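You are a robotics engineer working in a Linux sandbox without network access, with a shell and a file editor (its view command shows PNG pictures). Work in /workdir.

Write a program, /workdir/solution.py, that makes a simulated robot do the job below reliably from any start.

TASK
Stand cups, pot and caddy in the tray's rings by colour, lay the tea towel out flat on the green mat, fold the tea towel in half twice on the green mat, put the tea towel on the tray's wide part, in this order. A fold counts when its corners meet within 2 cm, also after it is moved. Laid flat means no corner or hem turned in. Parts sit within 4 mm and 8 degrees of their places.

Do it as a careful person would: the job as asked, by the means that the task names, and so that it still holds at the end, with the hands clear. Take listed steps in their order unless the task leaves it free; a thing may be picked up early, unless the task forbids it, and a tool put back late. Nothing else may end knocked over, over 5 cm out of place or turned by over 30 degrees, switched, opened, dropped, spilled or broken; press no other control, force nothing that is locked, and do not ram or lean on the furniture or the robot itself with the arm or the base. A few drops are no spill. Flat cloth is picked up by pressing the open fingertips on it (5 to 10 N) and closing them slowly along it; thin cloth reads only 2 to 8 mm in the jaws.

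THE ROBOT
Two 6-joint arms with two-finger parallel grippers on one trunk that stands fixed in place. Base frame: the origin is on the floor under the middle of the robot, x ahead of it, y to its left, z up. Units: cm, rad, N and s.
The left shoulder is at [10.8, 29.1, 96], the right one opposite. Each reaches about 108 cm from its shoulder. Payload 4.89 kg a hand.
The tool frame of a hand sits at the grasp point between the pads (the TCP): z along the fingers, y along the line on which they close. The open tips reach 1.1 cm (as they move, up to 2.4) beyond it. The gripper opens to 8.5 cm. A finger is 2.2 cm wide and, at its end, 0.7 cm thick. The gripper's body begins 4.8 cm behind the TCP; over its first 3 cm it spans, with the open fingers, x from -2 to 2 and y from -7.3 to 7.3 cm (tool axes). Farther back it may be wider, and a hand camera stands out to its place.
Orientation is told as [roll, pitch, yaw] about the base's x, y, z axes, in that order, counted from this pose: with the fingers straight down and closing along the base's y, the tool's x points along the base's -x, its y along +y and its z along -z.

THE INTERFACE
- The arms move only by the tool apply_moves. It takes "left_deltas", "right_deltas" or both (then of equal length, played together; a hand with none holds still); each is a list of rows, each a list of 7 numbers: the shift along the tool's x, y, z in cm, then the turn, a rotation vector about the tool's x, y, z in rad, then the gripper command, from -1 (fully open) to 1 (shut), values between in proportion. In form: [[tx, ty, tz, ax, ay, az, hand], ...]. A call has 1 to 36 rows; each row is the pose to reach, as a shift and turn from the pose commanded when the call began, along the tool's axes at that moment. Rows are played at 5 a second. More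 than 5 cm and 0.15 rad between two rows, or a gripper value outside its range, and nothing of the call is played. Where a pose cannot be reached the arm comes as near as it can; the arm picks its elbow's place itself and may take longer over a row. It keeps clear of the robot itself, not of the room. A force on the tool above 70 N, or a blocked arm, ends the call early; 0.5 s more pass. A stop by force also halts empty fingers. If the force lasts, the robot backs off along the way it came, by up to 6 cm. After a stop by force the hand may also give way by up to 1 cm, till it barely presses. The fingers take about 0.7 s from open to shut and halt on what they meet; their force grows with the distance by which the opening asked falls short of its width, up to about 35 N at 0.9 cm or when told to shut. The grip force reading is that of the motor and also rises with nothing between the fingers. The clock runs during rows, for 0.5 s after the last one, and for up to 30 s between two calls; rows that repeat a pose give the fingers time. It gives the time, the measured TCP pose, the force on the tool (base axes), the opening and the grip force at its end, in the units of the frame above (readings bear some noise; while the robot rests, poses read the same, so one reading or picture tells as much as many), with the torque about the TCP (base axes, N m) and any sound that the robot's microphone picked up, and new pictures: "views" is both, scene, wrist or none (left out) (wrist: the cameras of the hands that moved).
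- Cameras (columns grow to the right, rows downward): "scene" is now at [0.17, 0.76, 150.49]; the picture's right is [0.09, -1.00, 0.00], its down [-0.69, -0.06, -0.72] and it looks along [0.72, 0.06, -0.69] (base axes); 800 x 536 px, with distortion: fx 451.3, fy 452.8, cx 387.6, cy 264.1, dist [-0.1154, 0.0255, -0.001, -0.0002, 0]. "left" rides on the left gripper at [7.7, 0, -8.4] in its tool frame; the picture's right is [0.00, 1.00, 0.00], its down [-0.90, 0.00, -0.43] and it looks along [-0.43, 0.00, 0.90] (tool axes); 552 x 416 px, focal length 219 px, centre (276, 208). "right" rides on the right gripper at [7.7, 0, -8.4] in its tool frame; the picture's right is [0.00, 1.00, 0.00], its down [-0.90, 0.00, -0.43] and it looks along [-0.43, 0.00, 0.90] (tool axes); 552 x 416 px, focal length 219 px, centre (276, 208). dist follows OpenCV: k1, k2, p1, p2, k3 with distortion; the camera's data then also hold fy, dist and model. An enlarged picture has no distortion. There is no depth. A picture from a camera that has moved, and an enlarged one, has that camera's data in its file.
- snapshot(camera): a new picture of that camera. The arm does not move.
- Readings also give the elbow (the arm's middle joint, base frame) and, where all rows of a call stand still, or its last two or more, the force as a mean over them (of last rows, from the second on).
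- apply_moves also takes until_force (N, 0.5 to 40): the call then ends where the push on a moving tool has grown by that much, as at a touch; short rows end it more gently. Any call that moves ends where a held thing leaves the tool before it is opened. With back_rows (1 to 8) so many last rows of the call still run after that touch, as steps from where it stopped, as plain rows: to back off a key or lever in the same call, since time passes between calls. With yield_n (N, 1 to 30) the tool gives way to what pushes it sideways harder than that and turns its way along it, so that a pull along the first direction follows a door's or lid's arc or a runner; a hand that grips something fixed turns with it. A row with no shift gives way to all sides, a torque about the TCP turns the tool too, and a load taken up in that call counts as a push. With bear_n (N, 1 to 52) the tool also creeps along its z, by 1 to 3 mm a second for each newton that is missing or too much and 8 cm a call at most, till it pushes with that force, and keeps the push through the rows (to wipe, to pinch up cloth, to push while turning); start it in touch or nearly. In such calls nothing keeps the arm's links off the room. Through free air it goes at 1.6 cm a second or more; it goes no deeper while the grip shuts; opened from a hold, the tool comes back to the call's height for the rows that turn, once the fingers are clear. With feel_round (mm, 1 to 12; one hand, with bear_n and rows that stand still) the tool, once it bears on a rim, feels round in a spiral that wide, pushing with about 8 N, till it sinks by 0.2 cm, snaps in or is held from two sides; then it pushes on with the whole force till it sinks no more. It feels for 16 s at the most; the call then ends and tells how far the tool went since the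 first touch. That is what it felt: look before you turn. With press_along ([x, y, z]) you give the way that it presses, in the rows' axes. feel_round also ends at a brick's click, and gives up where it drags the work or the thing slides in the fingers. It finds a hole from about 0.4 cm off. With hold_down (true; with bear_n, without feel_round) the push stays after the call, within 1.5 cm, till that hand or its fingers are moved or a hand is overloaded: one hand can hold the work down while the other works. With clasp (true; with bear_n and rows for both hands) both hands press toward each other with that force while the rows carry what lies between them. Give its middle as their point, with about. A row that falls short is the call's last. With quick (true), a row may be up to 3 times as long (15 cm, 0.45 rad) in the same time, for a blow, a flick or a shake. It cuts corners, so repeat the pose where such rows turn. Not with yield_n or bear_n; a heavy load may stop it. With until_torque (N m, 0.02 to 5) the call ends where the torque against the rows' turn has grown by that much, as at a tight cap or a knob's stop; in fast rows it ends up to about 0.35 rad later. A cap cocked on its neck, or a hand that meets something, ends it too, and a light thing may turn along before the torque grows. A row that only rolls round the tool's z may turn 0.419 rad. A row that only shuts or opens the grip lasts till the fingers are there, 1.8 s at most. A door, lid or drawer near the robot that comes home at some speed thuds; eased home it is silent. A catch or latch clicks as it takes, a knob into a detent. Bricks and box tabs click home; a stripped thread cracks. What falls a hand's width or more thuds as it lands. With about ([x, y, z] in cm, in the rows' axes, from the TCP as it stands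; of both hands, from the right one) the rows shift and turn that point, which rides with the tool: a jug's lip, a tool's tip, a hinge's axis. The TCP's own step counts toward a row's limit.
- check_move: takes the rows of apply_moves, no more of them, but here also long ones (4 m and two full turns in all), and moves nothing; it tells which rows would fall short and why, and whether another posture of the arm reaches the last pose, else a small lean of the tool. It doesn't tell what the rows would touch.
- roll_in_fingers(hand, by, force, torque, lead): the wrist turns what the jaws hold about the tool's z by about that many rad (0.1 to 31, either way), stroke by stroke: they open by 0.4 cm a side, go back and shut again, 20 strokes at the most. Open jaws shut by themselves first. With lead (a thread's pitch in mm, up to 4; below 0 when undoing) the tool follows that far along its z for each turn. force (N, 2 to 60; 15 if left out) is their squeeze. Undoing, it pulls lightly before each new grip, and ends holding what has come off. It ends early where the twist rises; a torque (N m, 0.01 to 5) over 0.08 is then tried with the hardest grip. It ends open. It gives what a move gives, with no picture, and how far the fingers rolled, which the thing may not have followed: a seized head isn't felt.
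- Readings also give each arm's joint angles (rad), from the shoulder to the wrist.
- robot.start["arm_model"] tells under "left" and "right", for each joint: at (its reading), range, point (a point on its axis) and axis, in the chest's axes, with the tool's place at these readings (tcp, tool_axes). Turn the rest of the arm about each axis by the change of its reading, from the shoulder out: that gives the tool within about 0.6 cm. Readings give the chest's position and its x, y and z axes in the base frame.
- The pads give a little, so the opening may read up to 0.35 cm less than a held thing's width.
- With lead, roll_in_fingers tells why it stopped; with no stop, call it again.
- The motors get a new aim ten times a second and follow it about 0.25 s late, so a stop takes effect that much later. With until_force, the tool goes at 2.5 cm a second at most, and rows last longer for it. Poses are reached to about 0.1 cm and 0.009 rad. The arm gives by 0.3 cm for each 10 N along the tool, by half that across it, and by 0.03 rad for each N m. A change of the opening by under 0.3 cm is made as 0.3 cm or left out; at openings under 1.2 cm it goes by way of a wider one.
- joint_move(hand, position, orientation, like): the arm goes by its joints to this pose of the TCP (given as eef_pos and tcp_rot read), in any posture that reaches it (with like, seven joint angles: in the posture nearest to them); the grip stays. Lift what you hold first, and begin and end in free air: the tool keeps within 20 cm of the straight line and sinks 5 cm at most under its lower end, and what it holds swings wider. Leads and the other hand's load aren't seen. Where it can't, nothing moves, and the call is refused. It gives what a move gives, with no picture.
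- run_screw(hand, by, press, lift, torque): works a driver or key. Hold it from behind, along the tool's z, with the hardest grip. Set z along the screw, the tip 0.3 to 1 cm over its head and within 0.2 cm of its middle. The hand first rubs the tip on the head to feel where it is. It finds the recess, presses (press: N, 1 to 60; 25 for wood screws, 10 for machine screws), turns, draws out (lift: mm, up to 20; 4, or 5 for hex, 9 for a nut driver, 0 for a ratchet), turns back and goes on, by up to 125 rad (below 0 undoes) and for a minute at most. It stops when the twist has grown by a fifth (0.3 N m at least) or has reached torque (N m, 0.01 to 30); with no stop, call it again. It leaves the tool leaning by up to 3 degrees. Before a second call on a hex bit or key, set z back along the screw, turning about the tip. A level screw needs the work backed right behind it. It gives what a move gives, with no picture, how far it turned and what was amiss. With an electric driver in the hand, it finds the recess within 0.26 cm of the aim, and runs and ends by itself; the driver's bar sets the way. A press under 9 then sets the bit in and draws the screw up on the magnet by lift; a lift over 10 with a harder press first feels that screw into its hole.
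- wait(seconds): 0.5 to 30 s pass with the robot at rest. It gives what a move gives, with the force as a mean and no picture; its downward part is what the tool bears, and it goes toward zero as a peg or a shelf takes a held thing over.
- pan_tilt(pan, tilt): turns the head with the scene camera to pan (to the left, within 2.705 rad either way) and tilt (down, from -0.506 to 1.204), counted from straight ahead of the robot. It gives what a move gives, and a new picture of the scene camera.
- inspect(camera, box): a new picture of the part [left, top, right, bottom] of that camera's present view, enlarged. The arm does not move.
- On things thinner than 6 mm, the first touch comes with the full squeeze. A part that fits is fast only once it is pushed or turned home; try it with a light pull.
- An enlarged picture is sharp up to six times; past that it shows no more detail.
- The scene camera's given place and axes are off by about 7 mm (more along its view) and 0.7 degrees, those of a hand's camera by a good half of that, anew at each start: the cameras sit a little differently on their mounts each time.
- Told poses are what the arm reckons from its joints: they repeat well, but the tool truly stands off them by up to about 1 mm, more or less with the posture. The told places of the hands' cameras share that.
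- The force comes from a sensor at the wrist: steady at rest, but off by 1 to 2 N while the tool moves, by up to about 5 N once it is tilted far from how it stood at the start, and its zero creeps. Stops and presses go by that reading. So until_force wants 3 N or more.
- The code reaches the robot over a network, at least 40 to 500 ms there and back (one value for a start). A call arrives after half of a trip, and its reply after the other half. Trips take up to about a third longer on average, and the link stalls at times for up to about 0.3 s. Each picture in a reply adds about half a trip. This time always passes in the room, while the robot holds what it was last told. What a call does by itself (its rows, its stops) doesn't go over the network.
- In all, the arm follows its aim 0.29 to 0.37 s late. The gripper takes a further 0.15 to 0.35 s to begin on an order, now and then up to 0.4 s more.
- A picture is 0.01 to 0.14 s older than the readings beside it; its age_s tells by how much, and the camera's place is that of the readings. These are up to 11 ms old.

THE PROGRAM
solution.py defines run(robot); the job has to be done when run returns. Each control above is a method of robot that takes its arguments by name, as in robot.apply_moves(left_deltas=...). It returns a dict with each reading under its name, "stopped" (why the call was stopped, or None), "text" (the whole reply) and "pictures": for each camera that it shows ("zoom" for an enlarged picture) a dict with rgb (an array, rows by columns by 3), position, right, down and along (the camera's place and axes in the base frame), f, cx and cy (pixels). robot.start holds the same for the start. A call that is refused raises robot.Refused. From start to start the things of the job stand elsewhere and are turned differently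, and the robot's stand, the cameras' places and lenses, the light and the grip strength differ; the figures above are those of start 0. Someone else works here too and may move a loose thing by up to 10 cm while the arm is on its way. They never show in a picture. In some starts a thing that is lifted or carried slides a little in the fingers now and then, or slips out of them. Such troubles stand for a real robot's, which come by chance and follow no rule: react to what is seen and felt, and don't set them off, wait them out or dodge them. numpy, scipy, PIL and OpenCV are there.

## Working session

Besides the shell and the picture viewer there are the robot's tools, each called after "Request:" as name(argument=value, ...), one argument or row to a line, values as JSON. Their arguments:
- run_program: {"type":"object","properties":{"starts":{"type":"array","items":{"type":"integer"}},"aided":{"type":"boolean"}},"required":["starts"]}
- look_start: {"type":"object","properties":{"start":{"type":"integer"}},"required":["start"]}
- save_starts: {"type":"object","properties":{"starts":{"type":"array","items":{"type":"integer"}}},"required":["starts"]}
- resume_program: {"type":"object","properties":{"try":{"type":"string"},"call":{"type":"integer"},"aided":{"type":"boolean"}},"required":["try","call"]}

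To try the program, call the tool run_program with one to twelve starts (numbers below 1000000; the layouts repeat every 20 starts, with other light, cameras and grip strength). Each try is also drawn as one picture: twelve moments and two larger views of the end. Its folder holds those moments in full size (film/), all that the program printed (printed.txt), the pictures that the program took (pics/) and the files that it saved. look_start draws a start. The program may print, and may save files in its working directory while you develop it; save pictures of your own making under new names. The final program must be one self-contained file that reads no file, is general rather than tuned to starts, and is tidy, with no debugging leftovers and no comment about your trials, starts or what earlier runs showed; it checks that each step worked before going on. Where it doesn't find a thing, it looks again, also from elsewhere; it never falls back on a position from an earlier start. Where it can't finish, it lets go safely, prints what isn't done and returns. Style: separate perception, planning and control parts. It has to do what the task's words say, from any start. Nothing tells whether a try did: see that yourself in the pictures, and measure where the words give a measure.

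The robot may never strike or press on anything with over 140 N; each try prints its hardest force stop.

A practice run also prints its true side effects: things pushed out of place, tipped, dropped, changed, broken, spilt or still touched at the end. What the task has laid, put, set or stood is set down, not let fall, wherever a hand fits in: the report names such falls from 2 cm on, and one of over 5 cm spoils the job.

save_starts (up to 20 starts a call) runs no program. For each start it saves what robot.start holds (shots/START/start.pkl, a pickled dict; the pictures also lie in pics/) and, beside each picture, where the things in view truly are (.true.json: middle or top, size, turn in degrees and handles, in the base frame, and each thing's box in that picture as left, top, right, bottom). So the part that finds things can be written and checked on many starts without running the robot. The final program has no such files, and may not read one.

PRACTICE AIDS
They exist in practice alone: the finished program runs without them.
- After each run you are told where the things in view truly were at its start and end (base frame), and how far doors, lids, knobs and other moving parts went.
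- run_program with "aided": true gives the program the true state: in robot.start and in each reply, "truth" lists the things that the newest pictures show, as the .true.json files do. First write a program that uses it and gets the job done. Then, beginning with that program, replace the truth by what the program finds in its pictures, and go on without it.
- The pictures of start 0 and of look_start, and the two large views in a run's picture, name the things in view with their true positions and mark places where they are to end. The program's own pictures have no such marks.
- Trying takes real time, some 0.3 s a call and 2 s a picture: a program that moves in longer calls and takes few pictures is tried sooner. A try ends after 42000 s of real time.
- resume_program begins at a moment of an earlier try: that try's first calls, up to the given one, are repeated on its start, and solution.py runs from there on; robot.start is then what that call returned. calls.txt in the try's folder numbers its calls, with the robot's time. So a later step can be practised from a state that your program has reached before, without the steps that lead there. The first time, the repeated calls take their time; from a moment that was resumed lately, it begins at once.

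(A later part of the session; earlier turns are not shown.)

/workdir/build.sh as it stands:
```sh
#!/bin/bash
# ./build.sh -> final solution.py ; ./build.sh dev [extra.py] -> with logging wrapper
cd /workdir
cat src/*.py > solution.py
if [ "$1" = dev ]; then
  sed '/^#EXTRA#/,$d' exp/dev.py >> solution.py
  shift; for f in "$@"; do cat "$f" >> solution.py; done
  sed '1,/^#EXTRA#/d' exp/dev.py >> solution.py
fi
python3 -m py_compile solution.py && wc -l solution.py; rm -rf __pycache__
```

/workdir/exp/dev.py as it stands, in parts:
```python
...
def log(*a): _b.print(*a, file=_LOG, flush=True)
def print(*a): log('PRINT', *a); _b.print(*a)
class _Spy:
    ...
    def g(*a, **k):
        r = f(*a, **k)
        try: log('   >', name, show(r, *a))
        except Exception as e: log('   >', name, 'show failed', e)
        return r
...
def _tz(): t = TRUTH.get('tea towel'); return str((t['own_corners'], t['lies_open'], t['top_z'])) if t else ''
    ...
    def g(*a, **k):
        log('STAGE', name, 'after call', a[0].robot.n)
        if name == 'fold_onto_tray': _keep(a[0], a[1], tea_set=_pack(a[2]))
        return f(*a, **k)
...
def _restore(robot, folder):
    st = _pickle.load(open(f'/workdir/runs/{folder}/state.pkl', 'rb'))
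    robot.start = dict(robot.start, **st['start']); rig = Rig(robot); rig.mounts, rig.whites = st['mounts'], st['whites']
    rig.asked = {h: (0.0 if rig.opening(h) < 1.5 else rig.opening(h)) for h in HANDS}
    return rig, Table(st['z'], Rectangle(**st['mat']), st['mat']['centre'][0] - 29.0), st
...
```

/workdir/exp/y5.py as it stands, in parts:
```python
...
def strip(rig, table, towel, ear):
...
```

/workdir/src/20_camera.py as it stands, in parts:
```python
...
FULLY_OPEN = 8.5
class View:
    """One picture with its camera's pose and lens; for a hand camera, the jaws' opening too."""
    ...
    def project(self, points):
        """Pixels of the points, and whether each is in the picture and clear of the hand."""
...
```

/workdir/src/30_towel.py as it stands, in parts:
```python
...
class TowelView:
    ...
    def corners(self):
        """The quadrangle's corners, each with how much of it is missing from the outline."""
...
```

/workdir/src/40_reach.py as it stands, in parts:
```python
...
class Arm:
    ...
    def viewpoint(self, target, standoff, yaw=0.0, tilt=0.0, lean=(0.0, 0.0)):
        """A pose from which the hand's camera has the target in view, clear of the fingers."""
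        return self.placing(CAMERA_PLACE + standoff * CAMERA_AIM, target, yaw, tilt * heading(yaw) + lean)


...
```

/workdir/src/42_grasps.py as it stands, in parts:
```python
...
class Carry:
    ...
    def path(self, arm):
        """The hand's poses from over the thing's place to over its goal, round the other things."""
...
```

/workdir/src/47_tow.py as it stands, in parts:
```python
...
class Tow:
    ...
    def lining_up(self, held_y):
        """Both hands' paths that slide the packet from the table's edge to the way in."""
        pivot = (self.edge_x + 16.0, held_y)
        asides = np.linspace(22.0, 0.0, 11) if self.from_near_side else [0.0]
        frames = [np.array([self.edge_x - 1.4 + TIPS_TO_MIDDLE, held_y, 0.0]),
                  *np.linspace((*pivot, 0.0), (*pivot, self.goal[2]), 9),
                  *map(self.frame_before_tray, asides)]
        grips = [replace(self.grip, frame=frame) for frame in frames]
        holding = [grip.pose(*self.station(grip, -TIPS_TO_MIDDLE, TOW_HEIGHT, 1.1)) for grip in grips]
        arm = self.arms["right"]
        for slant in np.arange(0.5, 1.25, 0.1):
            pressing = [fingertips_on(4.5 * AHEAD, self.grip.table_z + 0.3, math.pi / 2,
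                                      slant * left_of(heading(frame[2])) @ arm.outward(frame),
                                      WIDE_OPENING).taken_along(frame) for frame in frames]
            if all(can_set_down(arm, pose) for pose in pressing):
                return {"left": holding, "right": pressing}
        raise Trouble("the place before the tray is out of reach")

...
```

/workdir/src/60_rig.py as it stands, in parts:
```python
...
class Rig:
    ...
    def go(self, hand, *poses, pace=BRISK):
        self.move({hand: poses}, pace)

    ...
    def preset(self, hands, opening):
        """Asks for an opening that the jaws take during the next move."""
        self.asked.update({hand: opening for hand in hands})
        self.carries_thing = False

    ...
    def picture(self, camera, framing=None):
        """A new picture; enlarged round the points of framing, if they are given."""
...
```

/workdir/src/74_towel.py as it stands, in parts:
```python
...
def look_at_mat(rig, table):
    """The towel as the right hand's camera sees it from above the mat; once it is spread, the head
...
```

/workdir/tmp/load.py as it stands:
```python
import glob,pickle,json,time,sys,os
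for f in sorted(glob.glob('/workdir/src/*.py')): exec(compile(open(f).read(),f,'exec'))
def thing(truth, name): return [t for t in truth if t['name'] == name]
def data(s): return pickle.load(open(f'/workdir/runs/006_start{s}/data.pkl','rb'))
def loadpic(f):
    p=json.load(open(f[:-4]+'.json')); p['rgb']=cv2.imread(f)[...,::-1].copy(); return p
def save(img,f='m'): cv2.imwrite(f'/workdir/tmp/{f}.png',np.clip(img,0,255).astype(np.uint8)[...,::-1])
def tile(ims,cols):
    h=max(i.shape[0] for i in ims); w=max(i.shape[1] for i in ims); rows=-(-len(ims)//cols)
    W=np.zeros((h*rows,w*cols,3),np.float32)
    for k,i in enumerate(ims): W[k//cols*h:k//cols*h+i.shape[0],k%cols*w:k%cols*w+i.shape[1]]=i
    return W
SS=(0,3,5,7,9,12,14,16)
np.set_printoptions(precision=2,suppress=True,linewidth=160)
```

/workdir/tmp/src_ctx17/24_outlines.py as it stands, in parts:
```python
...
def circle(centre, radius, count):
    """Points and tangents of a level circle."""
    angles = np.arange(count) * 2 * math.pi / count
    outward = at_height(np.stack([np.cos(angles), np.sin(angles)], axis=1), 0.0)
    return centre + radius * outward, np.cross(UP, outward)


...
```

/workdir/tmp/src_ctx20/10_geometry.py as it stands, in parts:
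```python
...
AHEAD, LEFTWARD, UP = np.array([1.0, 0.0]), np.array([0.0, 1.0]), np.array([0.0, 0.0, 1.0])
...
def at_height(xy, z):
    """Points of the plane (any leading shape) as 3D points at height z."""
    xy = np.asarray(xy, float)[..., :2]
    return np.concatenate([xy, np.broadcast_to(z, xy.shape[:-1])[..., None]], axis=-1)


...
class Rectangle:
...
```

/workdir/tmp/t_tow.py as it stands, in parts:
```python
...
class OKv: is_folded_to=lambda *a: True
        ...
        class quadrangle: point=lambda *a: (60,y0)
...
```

View /workdir/tmp/m.png

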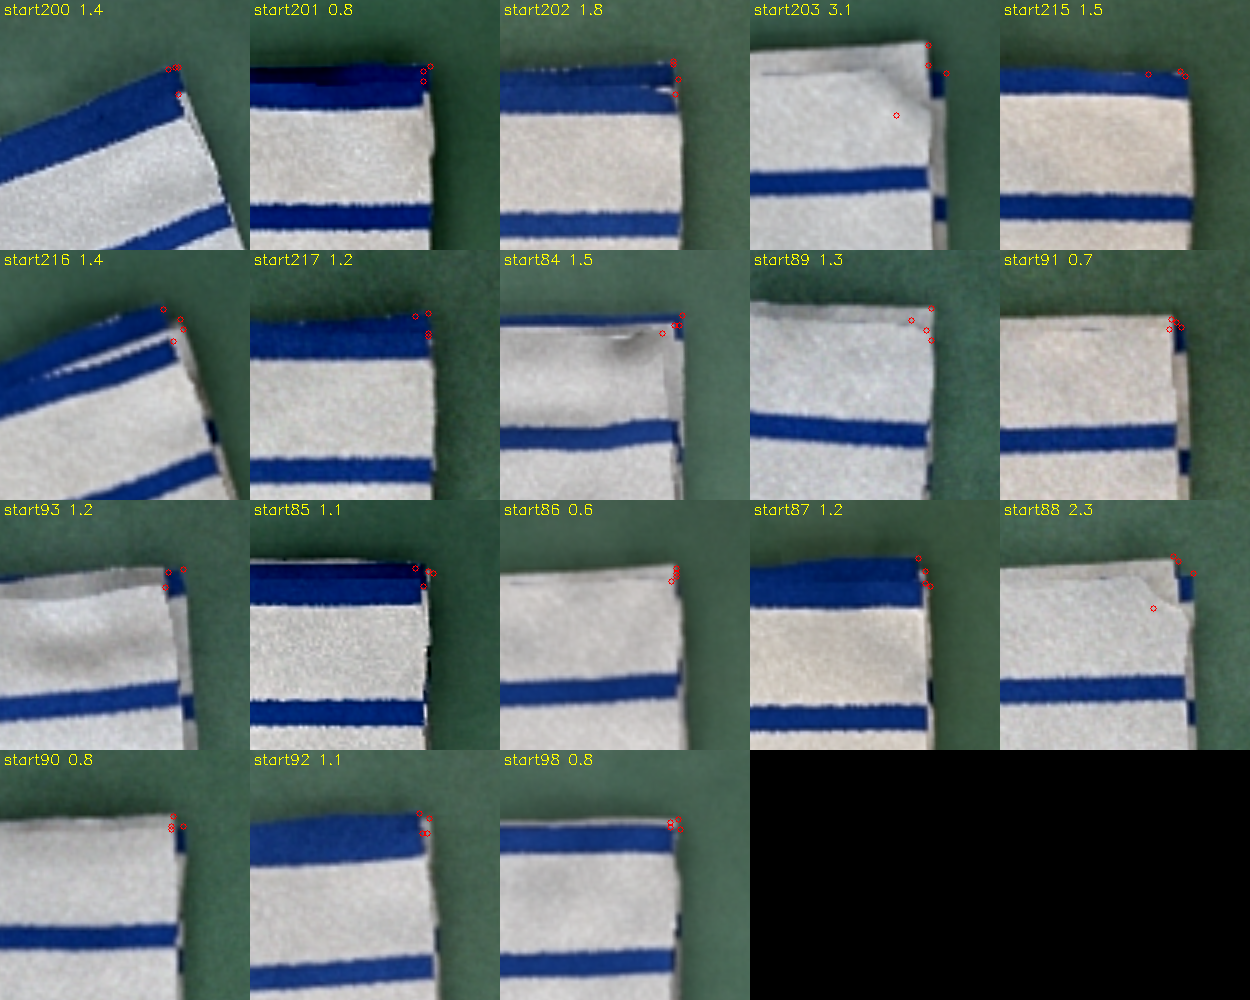

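```bash
cd /workdir; sed -i 's/for slant in np.arange(0.5, 1.25, 0.1):/for slant in np.arange(0.5, 1.0, 0.1):/' src/47_tow.py; cat > tmp/t114.py <<'E'
import re,sys,os,numpy as np
np.set_printoptions(precision=1,suppress=True,linewidth=200)
for run in sys.argv[1:]:
    L=open(f'{run}/log.txt').read().split('\n')
    for k,l in enumerate(L):
        if 'sight_far_corner' in l and "'right'" in l:
            j=max(i for i in range(k) if 'take_hem' in L[i]); 
            W=[re.findall(r' w([\d.]+) g([\d.]+)',x) for x in L[j-1:k] if ' real ' in x]
            air=np.array(eval('[['+L[k-1].split('[[')[1].split(']]')[0]+']]')); air=air[air[:,2]>80]
            hang=[x for x in L[:j] if 'pic right towel' in x][-1]; h=np.array(eval('[['+hang.split('[[')[1].split(']]')[0]+']]')); h=h[h[:,2]<71.5]
            yl=re.findall(r'r \[([^\]]*)\]',L[j-2])[0].split(',')[1]
            pk=[x for x in L[k:k+16] if 'PACKET' in x]; sp=''
            if pk: c=np.array(eval(pk[0].split('PACKET ')[1])[0]); sp='%.1f'%max(np.linalg.norm(a-b) for a in c for b in c)
            print(os.path.basename(run)[:12].ljust(12),sp,'wL',[w[0][0] for w in W][::3],'wR',[w[1][0] for w in W][::3],'g',W[0][0][1],W[0][1][1],'hang',(h-(0,float(yl),72)).tolist() and (h-(h[:,0].min().round(),float(yl),72)).round(1).tolist(),'air dz',(air[:,2]-72).round(1))
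E
python3 tmp/t114.py runs/049_* runs/043_* runs/041_*
```

```text
049_start200 1.4 wL ['0.24', '0.24'] wR ['0.24', '0.24'] g 26.6 26.5 hang [[-0.3, -2.4, -4.4], [-0.2, -1.7, -4.4]] air dz [15.8 15.2]
049_start201 0.8 wL ['0.24', '0.24'] wR ['0.28', '0.28'] g 26.8 12.7 hang [[-0.3, -2.3, -4.3], [0.0, -1.8, -4.6]] air dz [15.9 15.4]
049_start202 1.8 wL ['0.23', '0.23'] wR ['0.29', '0.29'] g 26.4 11.1 hang [[-0.2, -2.1, -4.5], [0.7, -1.6, -4.0]] air dz [16.1 15.3]
049_start203 3.1 wL ['0.25', '0.25'] wR ['0.28', '0.28'] g 9.0 9.5 hang [[-0.1, -1.4, -4.5], [-0.1, -2.2, -4.3]] air dz [13.2 16. ]
049_start215 1.5 wL ['0.25', '0.25'] wR ['0.28', '0.28'] g 21.9 21.4 hang [[0.3, -2.3, -4.1], [0.6, -2.0, -4.4]] air dz [15.4 15.3]
049_start216 1.4 wL ['0.23', '0.23'] wR ['0.27', '0.27'] g 15.5 17.0 hang [[0.3, -1.8, -4.4], [1.1, -1.5, -4.4]] air dz [16.  14.9]
049_start217 1.2 wL ['0.23', '0.2'] wR ['0.27', '0.27'] g 40.0 17.3 hang [[-0.1, -2.2, -4.5], [0.3, -2.2, -4.3]] air dz [15.6 15.2]
049_start84  1.5 wL ['0.23', '0.23'] wR ['0.31', '0.27'] g 8.9 13.2 hang [[-0.2, -2.1, -3.9], [1.1, -1.8, -4.5]] air dz [15.6 15.6]
049_start89  1.3 wL ['0.24', '0.24'] wR ['0.32', '0.29'] g 21.2 6.2 hang [[-0.1, -0.6, -3.5], [0.0, -2.0, -4.2]] air dz [14.9 16.1]
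049_start91  0.7 wL ['0.25', '0.25'] wR ['0.28', '0.28'] g 30.5 14.1 hang [[0.5, -1.5, -4.2], [0.6, -2.0, -4.0]] air dz [15.5 15.6]
049_start93  1.2 wL ['0.24', '0.24'] wR ['0.24', '0.24'] g 15.8 28.9 hang [[-0.1, -1.1, -4.1], [0.1, -1.8, -3.8]] air dz [14.9 15.7]
043_start85  1.1 wL ['0.24', '0.24'] wR ['0.28', '0.28'] g 5.6 7.5 hang [[-0.4, -2.3, -4.0], [0.2, -1.9, -4.2]] air dz [15.3 15.2]
043_start86  0.6 wL ['0.24', '0.24'] wR ['0.29', '0.29'] g 10.6 11.2 hang [[0.3, -1.5, -4.2], [0.2, -2.2, -4.0]] air dz [15.1 15.4]
043_start87  1.2 wL ['0.21', '0.21'] wR ['0.27', '0.27'] g 39.0 19.3 hang [[0.2, -2.1, -4.3], [0.3, -1.7, -4.2]] air dz [15.6 15.1]
043_start88  2.3 wL ['0.29', '0.29'] wR ['0.33', '0.33'] g 6.0 6.8 hang [[0.7, -0.6, -3.3], [0.1, -1.9, -4.2]] air dz [13.3 15.6]
043_start90  0.8 wL ['0.24', '0.24'] wR ['0.27', '0.27'] g 33.0 13.6 hang [[0.1, -2.1, -3.9], [1.3, -1.6, -4.6]] air dz [15.8 15.4]
043_start92  1.1 wL ['0.21', '0.21'] wR ['0.23', '0.23'] g 37.7 38.1 hang [[-0.3, -1.8, -4.3], [0.0, -1.8, -4.6]] air dz [15.7 15.2]
043_start98  0.8 wL ['0.24', '0.24'] wR ['0.24', '0.24'] g 16.3 41.7 hang [[2.1, -2.2, -4.4], [0.3, -1.9, -3.3]] air dz [15.2 14.9]
041_start72  0.9 wL ['0.24', '0.24'] wR ['0.28', '0.28'] g 32.4 10.2 hang [[0.0, -1.2, -4.2], [-0.1, -2.3, -3.9]] air dz [14.6 15.3]
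041_start73  0.9 wL ['0.23', '0.23'] wR ['0.23', '0.23'] g 28.1 27.8 hang [[-0.4, -2.3, -4.0], [-0.3, -1.8, -4.5]] air dz [15.8 15.7]
041_start74  0.7 wL ['0.22', '0.22'] wR ['0.3', '0.3'] g 27.5 10.2 hang [[-0.1, -1.5, -4.4], [-0.2, -1.8, -4.1]] air dz [15.2 15.3]
041_start76  1.9 wL ['0.24', '0.24'] wR ['0.27', '0.27'] g 15.6 40.5 hang [[-0.3, -1.6, -2.9], [2.3, -0.8, -4.6]] air dz [14.3 12.9]
041_start77  1.5 wL ['0.24', '0.24'] wR ['0.27', '0.27'] g 13.9 13.3 hang [[-0.3, -2.4, -4.5], [-0.2, -1.7, -4.4]] air dz [16.1 14.9]
041_start78  1.1 wL ['0.24', '0.24'] wR ['0.24', '0.24'] g 29.0 28.2 hang [[0.4, -2.4, -4.5], [1.2, -2.0, -4.7]] air dz [16.  15.5]
041_start78  1.0 wL ['0.24', '0.24'] wR ['0.27', '0.27'] g 27.6 12.8 hang [[1.9, -1.2, -4.7], [0.3, -1.9, -4.0]] air dz [15.7 16. ]
041_start78  1.3 wL ['0.24', '0.24'] wR ['0.27', '0.27'] g 10.7 12.5 hang [[0.2, -1.7, -4.5], [-0.5, -2.2, -4.4]] air dz [15.  15.8]
041_start80  2.4 wL ['0.25', '0.25'] wR ['0.28', '0.28'] g 10.5 9.2 hang [[0.8, -1.8, -4.2], [0.3, -0.2, -3.6]] air dz [15.4 13.8]
041_start81  1.8 wL ['0.23', '0.23'] wR ['0.29', '0.29'] g 6.7 7.9 hang [[0.1, -2.1, -4.3], [0.7, -1.8, -4.2]] air dz [15.8 15. ]
041_start82  1.2 wL ['0.22', '0.22'] wR ['0.22', '0.22'] g 29.0 28.9 hang [[0.0, -1.9, -4.5], [0.1, -2.0, -4.4]] air dz [15.9 15.3]
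041_start83  1.1 wL ['0.2', '0.2'] wR ['0.26', '0.26'] g 40.0 12.7 hang [[-0.2, -2.3, -4.3], [0.0, -1.8, -4.6]] air dz [16.  15.5]
```

```bash
cd /workdir; cat > exp/x1.py <<'E'
# close looks at the packet's open corner (resume right after the PACKET look)
def _from():
    return open('/workdir/tmp/resume_from').read().strip()
def run(robot):
    rig, table, st = _restore(robot, _from())
    packet = look_at_mat(rig, table); corner = at_height(packet.quadrangle.corners[1] + (-1.0, 1.0), table.z + 0.5)
    log('CORNER', corner, _tz())
    frame = at_height(Rectangle(corner[:2], AHEAD, 8, 8).corners(), table.z + 0.5); out = []
    rig.preset(['right'], FULLY_OPEN)
    for standoff, yaw, tilt in ((20, 0.0, -0.24), (18, 0.0, 0.55), (18, 1.57, 0.3), (16, 1.57, 0.8), (18, 2.35, 0.3), (16, 2.35, 0.75), (18, 3.1, 0.4)):
        try:
            rig.go('right', rig.arms['right'].viewpoint(corner, standoff, yaw, tilt))
            out.append(rig.picture('right', frame))
        except Trouble as e: log('skip', yaw, tilt, e)
    _pickle.dump(dict(pics=out, corner=corner, mount=rig.mounts['right'], white=rig.whites['right'], truth=TRUTH['tea towel']['own_corners']), open('close.pkl', 'wb'))
E
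echo 049_start203 > tmp/resume_from; ./build.sh dev exp/x1.py; sed -n 225,229p runs/049_start203/calls.txt
```

```text
3210 solution.py
225 520.8 s apply_moves
226 524.5 s apply_moves
227 524.6 s inspect
228 524.8 s inspect
229 527.8 s apply_moves
```

Request:
resume_program(
  try="049_start203",
  call=226,
  aided=true,
)

```text
start 203: the program ran to its end; ended at 546 s after 16 calls; force stops 0; side effects: none; picture: runs/050_start203/film.png
truly, at the start (base frame, cm): tea tray middle [90.5, 37.1, 73.0], turned 92.0 degrees; small tea cup middle [60.5, 14.2, 74.6], turned -172.0 degrees; small tea cup middle [93.8, 12.9, 74.6], turned 128.0 degrees; sugar pot middle [55.6, 24.3, 74.8], turned 93.0 degrees; tea caddy middle [71.9, 14.7, 74.8], turned -165.0 degrees; tea towel middle [59.7, 38.3, 74.0], its own corners [[57.7, 50.1, 72.1], [54.4, 41.3, 72.1], [66.4, 24.8, 72.3], [54.9, 34.2, 73.0]], 19% lying open; green mat top [79.0, -15.2, 72.0], turned -90.0 degrees; tray's wide part top [90.3, 40.8, 72.6], turned 92.0 degrees
truly, at the end (base frame, cm): tea tray middle [90.5, 37.1, 73.0], turned 92.0 degrees; small tea cup middle [94.2, 27.0, 75.2], turned -172.0 degrees; small tea cup middle [101.0, 27.3, 75.2], turned 128.0 degrees; sugar pot middle [87.5, 26.9, 75.4], turned 93.0 degrees; tea caddy middle [80.5, 26.7, 75.4], turned -165.0 degrees; tea towel middle [64.1, -1.4, 72.5], its own corners [[71.2, -11.5, 72.1], [69.2, -10.2, 72.8], [72.0, -11.5, 72.7], [70.9, -12.2, 72.1]], 26% lying open; green mat top [79.0, -15.2, 72.0], turned -90.0 degrees; tray's wide part top [90.3, 40.8, 72.6], turned 92.0 degrees
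truly, parts that move: window handle turns from 0 (shut) to 90 (open) degrees: 0 at the start, 0 to 0 on the way, 0 at the end
```

```bash
cd /workdir; ls runs/050_start203; cat runs/050_start203/log.txt | cut -c1-200 | tail -22; cat > tmp/t115.py <<'E'
exec(open('/workdir/tmp/load.py').read())
ims=[]
for run in sys.argv[1:]:
    d=pickle.load(open(f'runs/{run}/close.pkl','rb'))
    for p in d['pics']:
        v=View(p,d['mount'],d['white']); im=np.ascontiguousarray((v.rgb-30)*200/np.percentile(v.rgb-30,90))
        for c in d['truth']: cv2.circle(im,tuple(int(x) for x in v.project(c)[0]),3,(255,0,0),1)
        ims.append(cv2.resize(im,(400,300),interpolation=cv2.INTER_AREA))
save(tile(ims,4))
E
python3 tmp/t115.py 050_start203
```

```text
calls.txt
close.pkl
film
film.png
log.txt
pics
printed.txt
solution.py
top01.png
WALL 22:51:13
  1 real  947 t 525.5 n1 l [57.93, 33.77, 96.11] [-0.   0.  -0.6] F[-0.4, -0.1, -0.3] w4.53 g0.0 r [68.18, -15.28, 114.06] [0. 0. 0.] F[-0.1, -0.7, 0.3] w4.53 g0.0 
  2 pic right towel [[71.2, -11.5, 72.1], [69.2, -10.2, 72.8], [72.0, -11.5, 72.7], [70.9, -12.2, 72.1]] 0.26 74.4
   > look_at_mat top1 area 331 [64.27 -0.78] d[14.56 14.94] b[22.25 21.98] skew 1.1 dir 93 mf 0.5 lack [0.2 0.4 0.1 0.3] SPREAD [2.4 1.3 0.8 3.1 0.8 2.6]
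CORNER [ 71.14 -10.82  72.55] ([[71.2, -11.5, 72.1], [69.2, -10.2, 72.8], [72.0, -11.5, 72.7], [70.9, -12.2, 72.1]], 0.26, 74.4)
  3 real  950 t 528.2 n9 r [76.53, -10.92, 82.49] [-0.01  0.24 -0.  ] F[1.0, 0.1, 0.5] w8.53 g0.0 
  4 pic right towel [[71.2, -11.5, 72.1], [69.2, -10.2, 72.8], [72.0, -11.5, 72.7], [70.9, -12.2, 72.1]] 0.26 74.4
  5 real  952 t 530.6 n8 r [69.23, -10.83, 82.1] [ 0.01 -0.55 -0.  ] F[-0.6, -1.3, 0.6] w8.53 g0.0 
  6 pic right towel [[71.2, -11.5, 72.1], [69.2, -10.2, 72.8], [72.0, -11.5, 72.7], [70.9, -12.2, 72.1]] 0.26 74.4
  7 real  955 t 535.1 n18 r [71.13, -10.32, 82.24] [-0.01 -0.3   1.57] F[0.0, -0.1, 0.6] w8.53 g0.1 
  8 pic right towel [[71.2, -11.5, 72.1], [69.2, -10.2, 72.8], [72.0, -11.5, 72.7], [70.9, -12.2, 72.1]] 0.26 74.4
  9 real  957 t 537.2 n6 r [71.19, -13.29, 80.19] [-0.   -0.8   1.57] F[-0.7, -0.3, 0.3] w8.53 g0.0 
 10 pic right towel [[71.2, -11.5, 72.1], [69.2, -10.2, 72.8], [72.0, -11.5, 72.7], [70.9, -12.2, 72.1]] 0.26 74.4
 11 real  960 t 540.6 n13 r [70.77, -10.45, 82.22] [ 0.   -0.3   2.35] F[0.3, -0.5, 0.5] w8.53 g0.1 
 12 pic right towel [[71.2, -11.5, 72.1], [69.2, -10.2, 72.8], [72.0, -11.5, 72.7], [70.9, -12.2, 72.1]] 0.26 74.4
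 13 real  962 t 542.7 n6 r [72.6, -12.33, 80.37] [ 0.   -0.75  2.35] F[0.0, -0.1, 0.1] w8.53 g0.1 
 14 pic right towel [[71.2, -11.5, 72.1], [69.2, -10.2, 72.8], [72.0, -11.5, 72.7], [70.9, -12.2, 72.1]] 0.26 74.4
 15 real  965 t 545.9 n12 r [71.56, -10.78, 82.16] [ 0.  -0.4  3.1] F[0.7, -0.4, 0.0] w8.53 g0.0 
 16 pic right towel [[71.2, -11.5, 72.1], [69.2, -10.2, 72.8], [72.0, -11.5, 72.7], [70.9, -12.2, 72.1]] 0.26 74.4
END real 965
```

View /workdir/tmp/m.png

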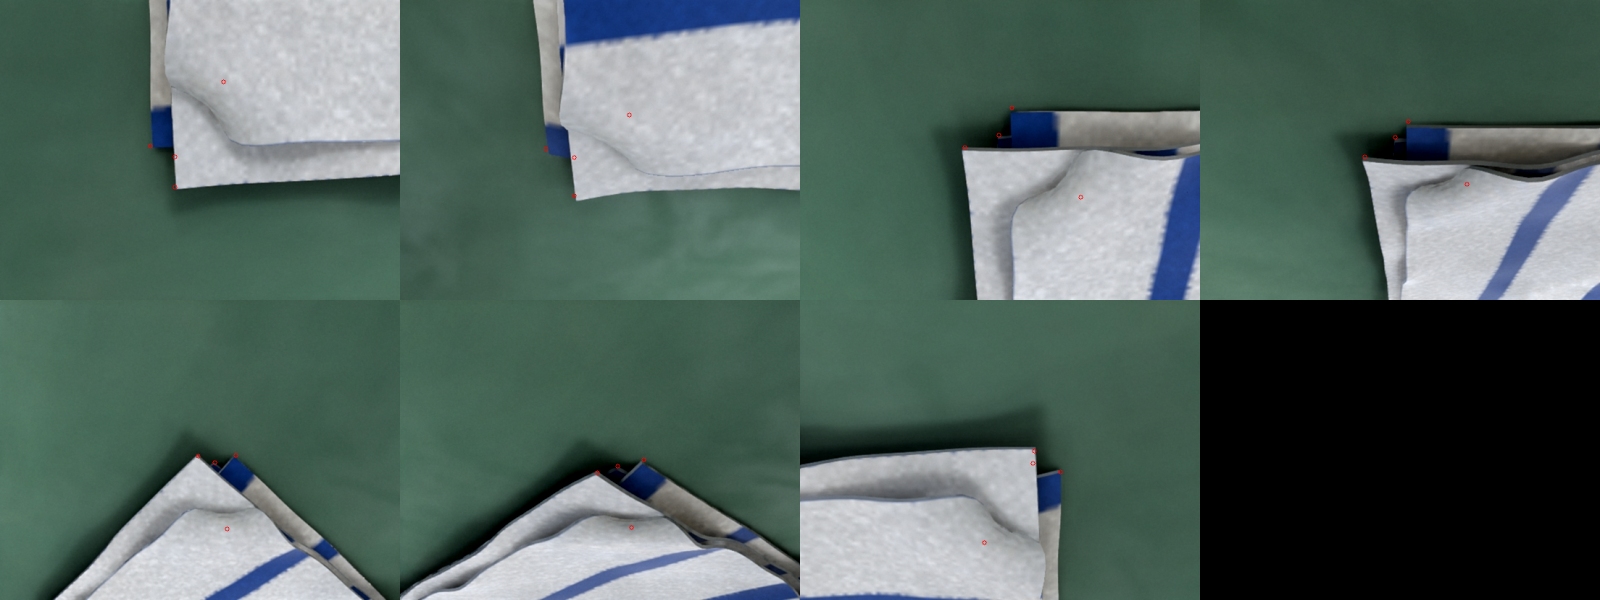

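```bash
cd /workdir; cat tmp/t96.py; python3 tmp/t96.py runs/049_* runs/043_* | cut -c1-250; grep -h "FLAT\|HALF" runs/049_start{93,216,89}/log.txt | cut -c1-200
```

```text
import sys,re,glob,ast,numpy as np
np.set_printoptions(precision=1,suppress=True,linewidth=200)
for d in sorted(sum((glob.glob(f'/workdir/runs/{r}*') for r in sys.argv[1:]),[])):
    last=None; row=''
    try: L=open(d+'/log.txt').read().split('\n')
    except: continue
    for l in L:
        m=re.search(r'look_at_mat (top\d+) area \d+ .* d(\[.*?\]) b(\[.*?\]) skew (\S+) .*mf (\S+) lack (\[.*?\])',l)
        if m: last=m
        m=re.search(r'(FLAT|HALF|PACKET|TRAY) (\(\[\[.*?\]\], [\d.]+, [\d.]+\))',l)
        if m and last:
            c,lo,tz=ast.literal_eval(m[2]); c=np.array(c)
            lack=np.array([float(x) for x in last[6][1:-1].split()])
            if m[1]=='FLAT':
                if row: print(row)
                o=np.argsort([np.arctan2(*(p[:2]-c[:,:2].mean(0))[::-1]) for p in c])
                row=f"{d[-11:]} F z{c[o,2]-72} tz{tz-72:.1f} l{lack}"
            elif m[1]=='HALF':
                a,b=np.linalg.norm(c[0]-c[3]),np.linalg.norm(c[1]-c[2])
                if c[0,0]>c[1,0]: a,b=b,a
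                row+=f" | H {a:.1f} {b:.1f} tz{tz-72:.1f} l{lack[:2]} mf{last[5]}"
            else: row+=f" | {m[1][0]} {max(np.linalg.norm(a-b) for a in c for b in c):.1f}"
    if row: print(row)
   > lay_flat FLAT ([[91.0, 6.5, 72.2], [61.8, 5.9, 72.1], [62.6, -37.5, 72.1], [91.2, -35.8, 74.0]], 0.99, 74.0)
   > fold_first HALF ([[90.2, -30.0, 72.4], [61.0, -29.9, 72.4], [60.6, -30.2, 72.5], [89.1, -29.5, 74.2]], 0.5, 74.2)
   > lay_flat FLAT ([[57.8, -35.6, 72.6], [86.4, -35.4, 73.5], [87.1, 8.0, 72.1], [57.6, 7.0, 72.3]], 1.0, 73.5)
   > fold_first HALF ([[55.7, -20.0, 72.6], [84.4, -19.4, 73.7], [85.9, -19.7, 72.3], [56.2, -19.7, 72.1]], 0.51, 73.7)
   > lay_flat FLAT ([[88.4, 14.0, 72.3], [59.2, 12.5, 72.1], [60.3, -30.6, 72.1], [89.9, -29.3, 72.1]], 1.0, 72.8)
   > fold_first HALF ([[90.8, -29.2, 72.1], [62.5, -29.1, 72.5], [60.7, -30.7, 72.1], [90.2, -30.2, 72.1]], 0.51, 73.5)
```

```bash
cd /workdir; python3 tmp/t96.py 049 043 041 | cut -c1-200; grep -h "CORNERS" runs/049_start93/log.txt | tail -3 | cut -c1-420;  grep -h "CORNERS" runs/049_start216/log.txt | tail -3 | cut -c1-420; grep -h "FOLDED" runs/049_start{93,216,89}/log.txt | cut -c1-420
```

```text
041_start72 F z[0.1 0.3 0.1 0.1] tz1.0 l[0.5 0.2 0.6 0.6] | H 0.4 0.5 tz1.1 l[0.4 0.3] mf0.1 | P 0.9 | T 1.0
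041_start73 F z[0.1 0.1 0.1 0.2] tz1.2 l[0.4 0.4 0.2 0.5] | H 0.3 0.8 tz1.4 l[0.4 0.3] mf0.2 | P 0.9 | T 0.9
041_start74 F z[0.1 0.1 0.1 0.1] tz0.6 l[ 0.5  0.5 -0.1  0.5] | H 0.3 0.4 tz0.9 l[0.3 0.6] mf0.2 | P 0.7 | T 0.7
041_start76 F z[1.5 0.1 0.1 0.4] tz1.5 l[0.6 0.5 0.3 0. ] | H 2.2 0.5 tz1.7 l[1.1 0.2] mf0.2 | P 1.9 | T 2.1
041_start77 F z[0.1 0.1 0.1 0.2] tz0.6 l[0.1 0.4 0.2 0.3] | H 0.8 0.9 tz0.7 l[0.2 0.2] mf0.1 | P 1.5 | T 1.6
041_start78 F z[0.6 0.1 0.1 0.2] tz0.8 l[0.2 0.4 0.3 0.3] | H 0.6 0.5 tz1.0 l[0.3 0.4] mf0.1 | P 1.1
041_start78 F z[0.7 0.7 0.6 0.1] tz0.8 l[0.2 0.1 0.2 0.3] | H 0.8 1.7 tz1.7 l[0.5 0.2] mf0.2 | P 1.0
041_start78 F z[0.7 0.1 0.7 0.5] tz1.0 l[0.5 0.  0.2 0.2] | H 1.6 3.6 tz1.6 l[0.4 0.3] mf0.2
041_start78 F z[0.4 1.4 0.1 0.1] tz1.4 l[ 0.1 -0.1  0.3  0.4] | H 0.6 1.5 tz1.9 l[0.1 0.4] mf0.1 | P 1.3
041_start80 F z[0.1 0.1 0.1 0.1] tz0.9 l[0.5 0.3 0.2 0.4] | H 2.0 0.3 tz1.2 l[0.8 0.3] mf0.2 | P 2.4 | T 2.1
041_start81 F z[0.1 0.1 0.1 0.1] tz0.7 l[0.4 0.1 0.2 0.4] | H 0.6 0.8 tz1.5 l[0.2 0.6] mf0.1 | P 1.8 | T 1.9
041_start82 F z[0.1 0.1 0.1 0.1] tz0.9 l[0.1 0.1 0.5 0.4] | H 0.5 0.7 tz1.1 l[0.3 0.7] mf0.3 | P 1.2 | T 1.0
041_start83 F z[0.1 0.1 0.6 0.1] tz0.7 l[0.3 0.4 0.1 0.3] | H 0.5 0.6 tz1.0 l[0.3 0.4] mf0.2 | P 1.1 | T 1.1
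043_start85 F z[0.1 0.3 0.5 0.1] tz1.1 l[0.5 0.3 0.7 0.5] | H 0.4 0.9 tz1.1 l[0.4 0.3] mf0.1 | P 1.1 | T 1.3
043_start86 F z[0.1 0.1 0.1 0.1] tz0.7 l[0.3 0.2 0.2 0.4] | H 0.5 0.2 tz0.9 l[0.1 0.2] mf0.1 | P 0.6 | T 0.9
043_start87 F z[0.1 0.4 0.7 0.1] tz0.8 l[ 0.6  0.3 -0.2  0.4] | H 0.5 1.1 tz1.1 l[0.4 0.3] mf0.2 | P 1.2 | T 1.4
043_start88 F z[0.4 0.1 0.1 0.1] tz0.6 l[0.5 0.1 0.1 0.4] | H 2.4 0.7 tz1.1 l[0.2 0.5] mf0.1 | P 2.3 | T 2.3
043_start90 F z[0.1 0.5 0.1 0.1] tz0.7 l[ 0.1 -0.1  0.4  0.3] | H 0.7 0.8 tz1.2 l[0.3 0. ] mf0.1 | P 0.8 | T 0.9
043_start92 F z[0.1 0.1 0.1 0.2] tz1.3 l[0.4 0.6 0.1 0.5] | H 0.2 0.9 tz1.3 l[0.4 0.3] mf0.2 | P 1.1 | T 1.3
043_start98 F z[0.6 0.2 0.7 0.5] tz1.0 l[ 0.8  0.4 -0.2  0.4] | H 0.5 0.3 tz1.2 l[0.2 0.5] mf0.2 | P 0.8 | T 1.0
49_start200 F z[0.1 0.1 0.1 0.1] tz0.9 l[0.1 0.7 0.2 0.4] | H 0.8 0.9 tz1.2 l[0.2 0.2] mf0.2 | P 1.4 | T 1.2
49_start201 F z[0.1 0.1 0.1 0.1] tz0.8 l[0.2 0.5 0.2 0.4] | H 0.5 0.8 tz1.1 l[0.3 0.2] mf0.2 | P 0.8 | T 0.9
49_start202 F z[0.1 0.2 0.1 0.8] tz0.8 l[0.3 0.1 0.2 0.8] | H 0.7 0.8 tz1.1 l[0.3 0.4] mf0.2 | P 1.8 | T 1.9
49_start203 F z[0.1 0.1 0.1 0.1] tz0.9 l[0.2 0.3 0.2 0.3] | H 0.6 0.5 tz1.4 l[0.2 0.3] mf0.1 | P 3.1 | T 3.5
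49_start215 F z[0.1 0.1 0.1 0.1] tz1.5 l[0.5 0.8 0.6 0.4] | H 0.5 1.4 tz1.7 l[0.2 0.2] mf0.1 | P 1.5 | T 1.9
49_start216 F z[0.6 1.5 0.1 0.3] tz1.5 l[0.5 0.2 0.1 0.4] | H 0.8 2.1 tz1.7 l[0.4 0.2] mf0.1 | P 1.4 | T 1.6
49_start217 F z[0.2 0.1 0.1 0.2] tz0.7 l[0.4 0.3 0.2 0.5] | H 0.5 0.9 tz1.1 l[0.2 0.5] mf0.2 | P 1.2 | T 1.3
049_start84 F z[0.4 0.1 0.1 0.5] tz0.7 l[0.3 0.3 0.3 0.8] | H 0.8 0.4 tz1.3 l[0.4 0.2] mf0.3 | P 1.5 | T 1.4
049_start89 F z[0.1 0.1 0.3 0.1] tz0.8 l[0.3 0.3 0.2 0.6] | H 2.4 1.2 tz1.5 l[0.4 0.7] mf0.1 | P 1.3 | T 1.3
049_start91 F z[0.1 0.3 0.1 0.1] tz0.5 l[0.5 0.2 0.4 0.3] | H 0.3 0.4 tz0.9 l[0.3 0.4] mf0.2 | P 0.7 | T 0.9
049_start93 F z[0.1 2.  0.2 0.1] tz2.0 l[ 0.5 -0.1  0.1  0.5] | H 0.5 2.2 tz2.2 l[0.5 0.4] mf0.2 | P 1.2 | T 1.4
   > CORNERS hand lack [0.64, -0.32, 0.03, 0.47] jut [0.08, 0.79, 0.34, 0.06] skew 1.1 d [29.47 29.24] b [42.93 43.79] | head lack [0.54, -0.84, 0.05, 0.48] jut [0.07, 1.98, 0.67, 0.05] skew 1.1 d [29.53 29.3 ] b [42.82 43.66] | true [[62.6, -37.6, 72.1], [91.1, -35.5, 74.4], [91.1, 6.3, 72.3], [61.8, 5.5, 72.1]]
   > CORNERS hand lack [0.47, -0.25, 0.0, 0.53] jut [0.08, 0.6, 0.34, 0.08] skew 0.3 d [29.48 29.46] b [43.27 43.82] | head lack [0.47, -0.76, 0.03, 0.44] jut [0.09, 1.83, 0.69, 0.07] skew 0.2 d [29.6 29.5] b [43.19 43.68] | true [[62.6, -37.5, 72.1], [91.1, -35.8, 74.5], [91.1, 6.4, 72.3], [61.7, 5.9, 72.1]]
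   > CORNERS hand lack [0.54, -0.08, 0.14, 0.54] jut [0.09, 0.69, 0.28, 0.12] skew 0.5 d [29.32 29.44] b [43.27 43.75] | head lack [0.41, -0.58, 0.0, 0.52] jut [0.13, 1.71, 0.54, 0.08] skew 0.4 d [29.45 29.51] b [43.25 43.67] | true [[62.6, -37.5, 72.1], [91.2, -35.8, 74.0], [91.0, 6.5, 72.2], [61.8, 5.9, 72.1]]
   > CORNERS hand lack [0.56, 1.66, 0.1, 0.47] jut [0.13, 0.13, 0.08, 0.11] skew 1.0 d [29.37 29.47] b [43.27 43.48] | head lack [0.68, 1.03, 0.11, 0.48] jut [0.16, 0.25, 0.1, 0.11] skew 0.9 d [29.39 29.44] b [43.23 43.4 ] | true [[57.9, -35.5, 72.7], [84.7, -33.4, 74.1], [87.1, 8.0, 72.1], [57.7, 7.0, 72.2]]
   > CORNERS hand lack [0.46, 0.23, 0.13, 0.48] jut [0.22, 0.16, 0.17, 0.13] skew 0.4 d [29.46 29.44] b [43.65 43.28] | head lack [0.47, -0.27, 0.1, 0.4] jut [0.22, 0.48, 0.14, 0.1] skew 0.3 d [29.51 29.37] b [43.65 43.24] | true [[57.9, -35.5, 72.6], [86.4, -35.4, 73.5], [87.1, 8.0, 72.1], [57.6, 7.0, 72.2]]
   > CORNERS hand lack [0.39, 0.19, 0.08, 0.39] jut [0.18, 0.17, 0.09, 0.13] skew 0.4 d [29.45 29.43] b [43.64 43.27] | head lack [0.47, -0.26, 0.1, 0.42] jut [0.2, 0.48, 0.15, 0.09] skew 0.3 d [29.5 29.4] b [43.65 43.24] | true [[57.8, -35.6, 72.6], [86.4, -35.4, 73.5], [87.1, 8.0, 72.1], [57.6, 7.0, 72.3]]
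   > FOLDED hand lack [0.46, 0.41, 0.31, 0.1] jut [0.08, 0.16, 0.26, 0.11] skew 0.1 d [29.75 29.6 ] b [21.83 22.06] | head lack [0.74, -0.25, 0.01, 0.04] jut [0.17, 1.13, 0.21, 0.04] skew 0.8 d [29.73 29.07] b [21.98 21.95] | true [[60.8, -30.0, 73.2], [90.3, -29.8, 72.8], [88.7, -29.3, 75.0], [61.4, -28.8, 73.4]]
   > FOLDED hand lack [0.29, 0.42, 0.03, 0.18] jut [0.25, 0.17, 0.22, 0.29] skew 0.8 d [14.61 13.8 ] b [22.  21.9] | head lack [0.35, 0.48, 0.07, 0.25] jut [0.28, 0.2, 0.18, 0.12] skew 0.3 d [14.77 14.36] b [21.9  22.18] | true [[75.2, -11.5, 72.3], [75.2, -11.5, 72.5], [75.1, -10.9, 73.1], [74.5, -10.8, 73.0]]
   > FOLDED hand lack [0.38, 0.17, -0.07, 0.18] jut [0.13, 0.08, 0.19, 0.11] skew 0.0 d [30.13 29.75] b [21.83 21.89] | head lack [0.51, 0.16, -0.13, 0.07] jut [0.14, 0.13, 0.48, 0.11] skew 0.3 d [30.13 29.79] b [21.68 21.95] | true [[56.2, -19.7, 72.1], [55.8, -19.9, 72.7], [85.9, -19.7, 72.3], [84.4, -19.4, 73.7]]
   > FOLDED hand lack [0.24, 0.54, 0.02, 0.2] jut [0.05, 0.25, 0.17, 0.21] skew 0.6 d [15.53 14.63] b [21.83 22.  ] | head lack [0.37, 0.27, 0.05, 0.26] jut [0.42, 0.28, 0.35, 0.08] skew 0.3 d [15.38 14.42] b [21.77 22.41] | true [[77.0, -11.6, 72.7], [77.4, -11.5, 72.2], [77.8, -10.8, 72.8], [76.5, -11.2, 73.0]]
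   > FOLDED hand lack [0.4, 0.69, 0.04, 0.29] jut [0.18, 0.18, 0.47, 0.06] skew 0.2 d [29.83 29.89] b [21.83 22.15] | head lack [0.36, 0.55, -0.2, 0.25] jut [0.13, 0.21, 1.04, 0.05] skew 0.0 d [29.75 29.88] b [21.63 22.19] | true [[60.9, -30.7, 72.1], [90.2, -30.2, 72.1], [90.8, -29.2, 72.1], [62.3, -29.1, 72.7]]
   > FOLDED hand lack [0.36, 0.18, 0.04, 0.49] jut [0.17, 0.14, 0.14, 0.35] skew 0.8 d [14.57 15.34] b [21.76 22.04] | head lack [0.36, 0.4, 0.05, 0.34] jut [0.2, 0.15, 0.28, 0.2] skew 0.4 d [14.75 15.03] b [21.7  21.98] | true [[73.5, -11.1, 72.5], [73.1, -11.3, 72.1], [74.4, -11.3, 72.4], [73.9, -10.5, 72.1]]
```

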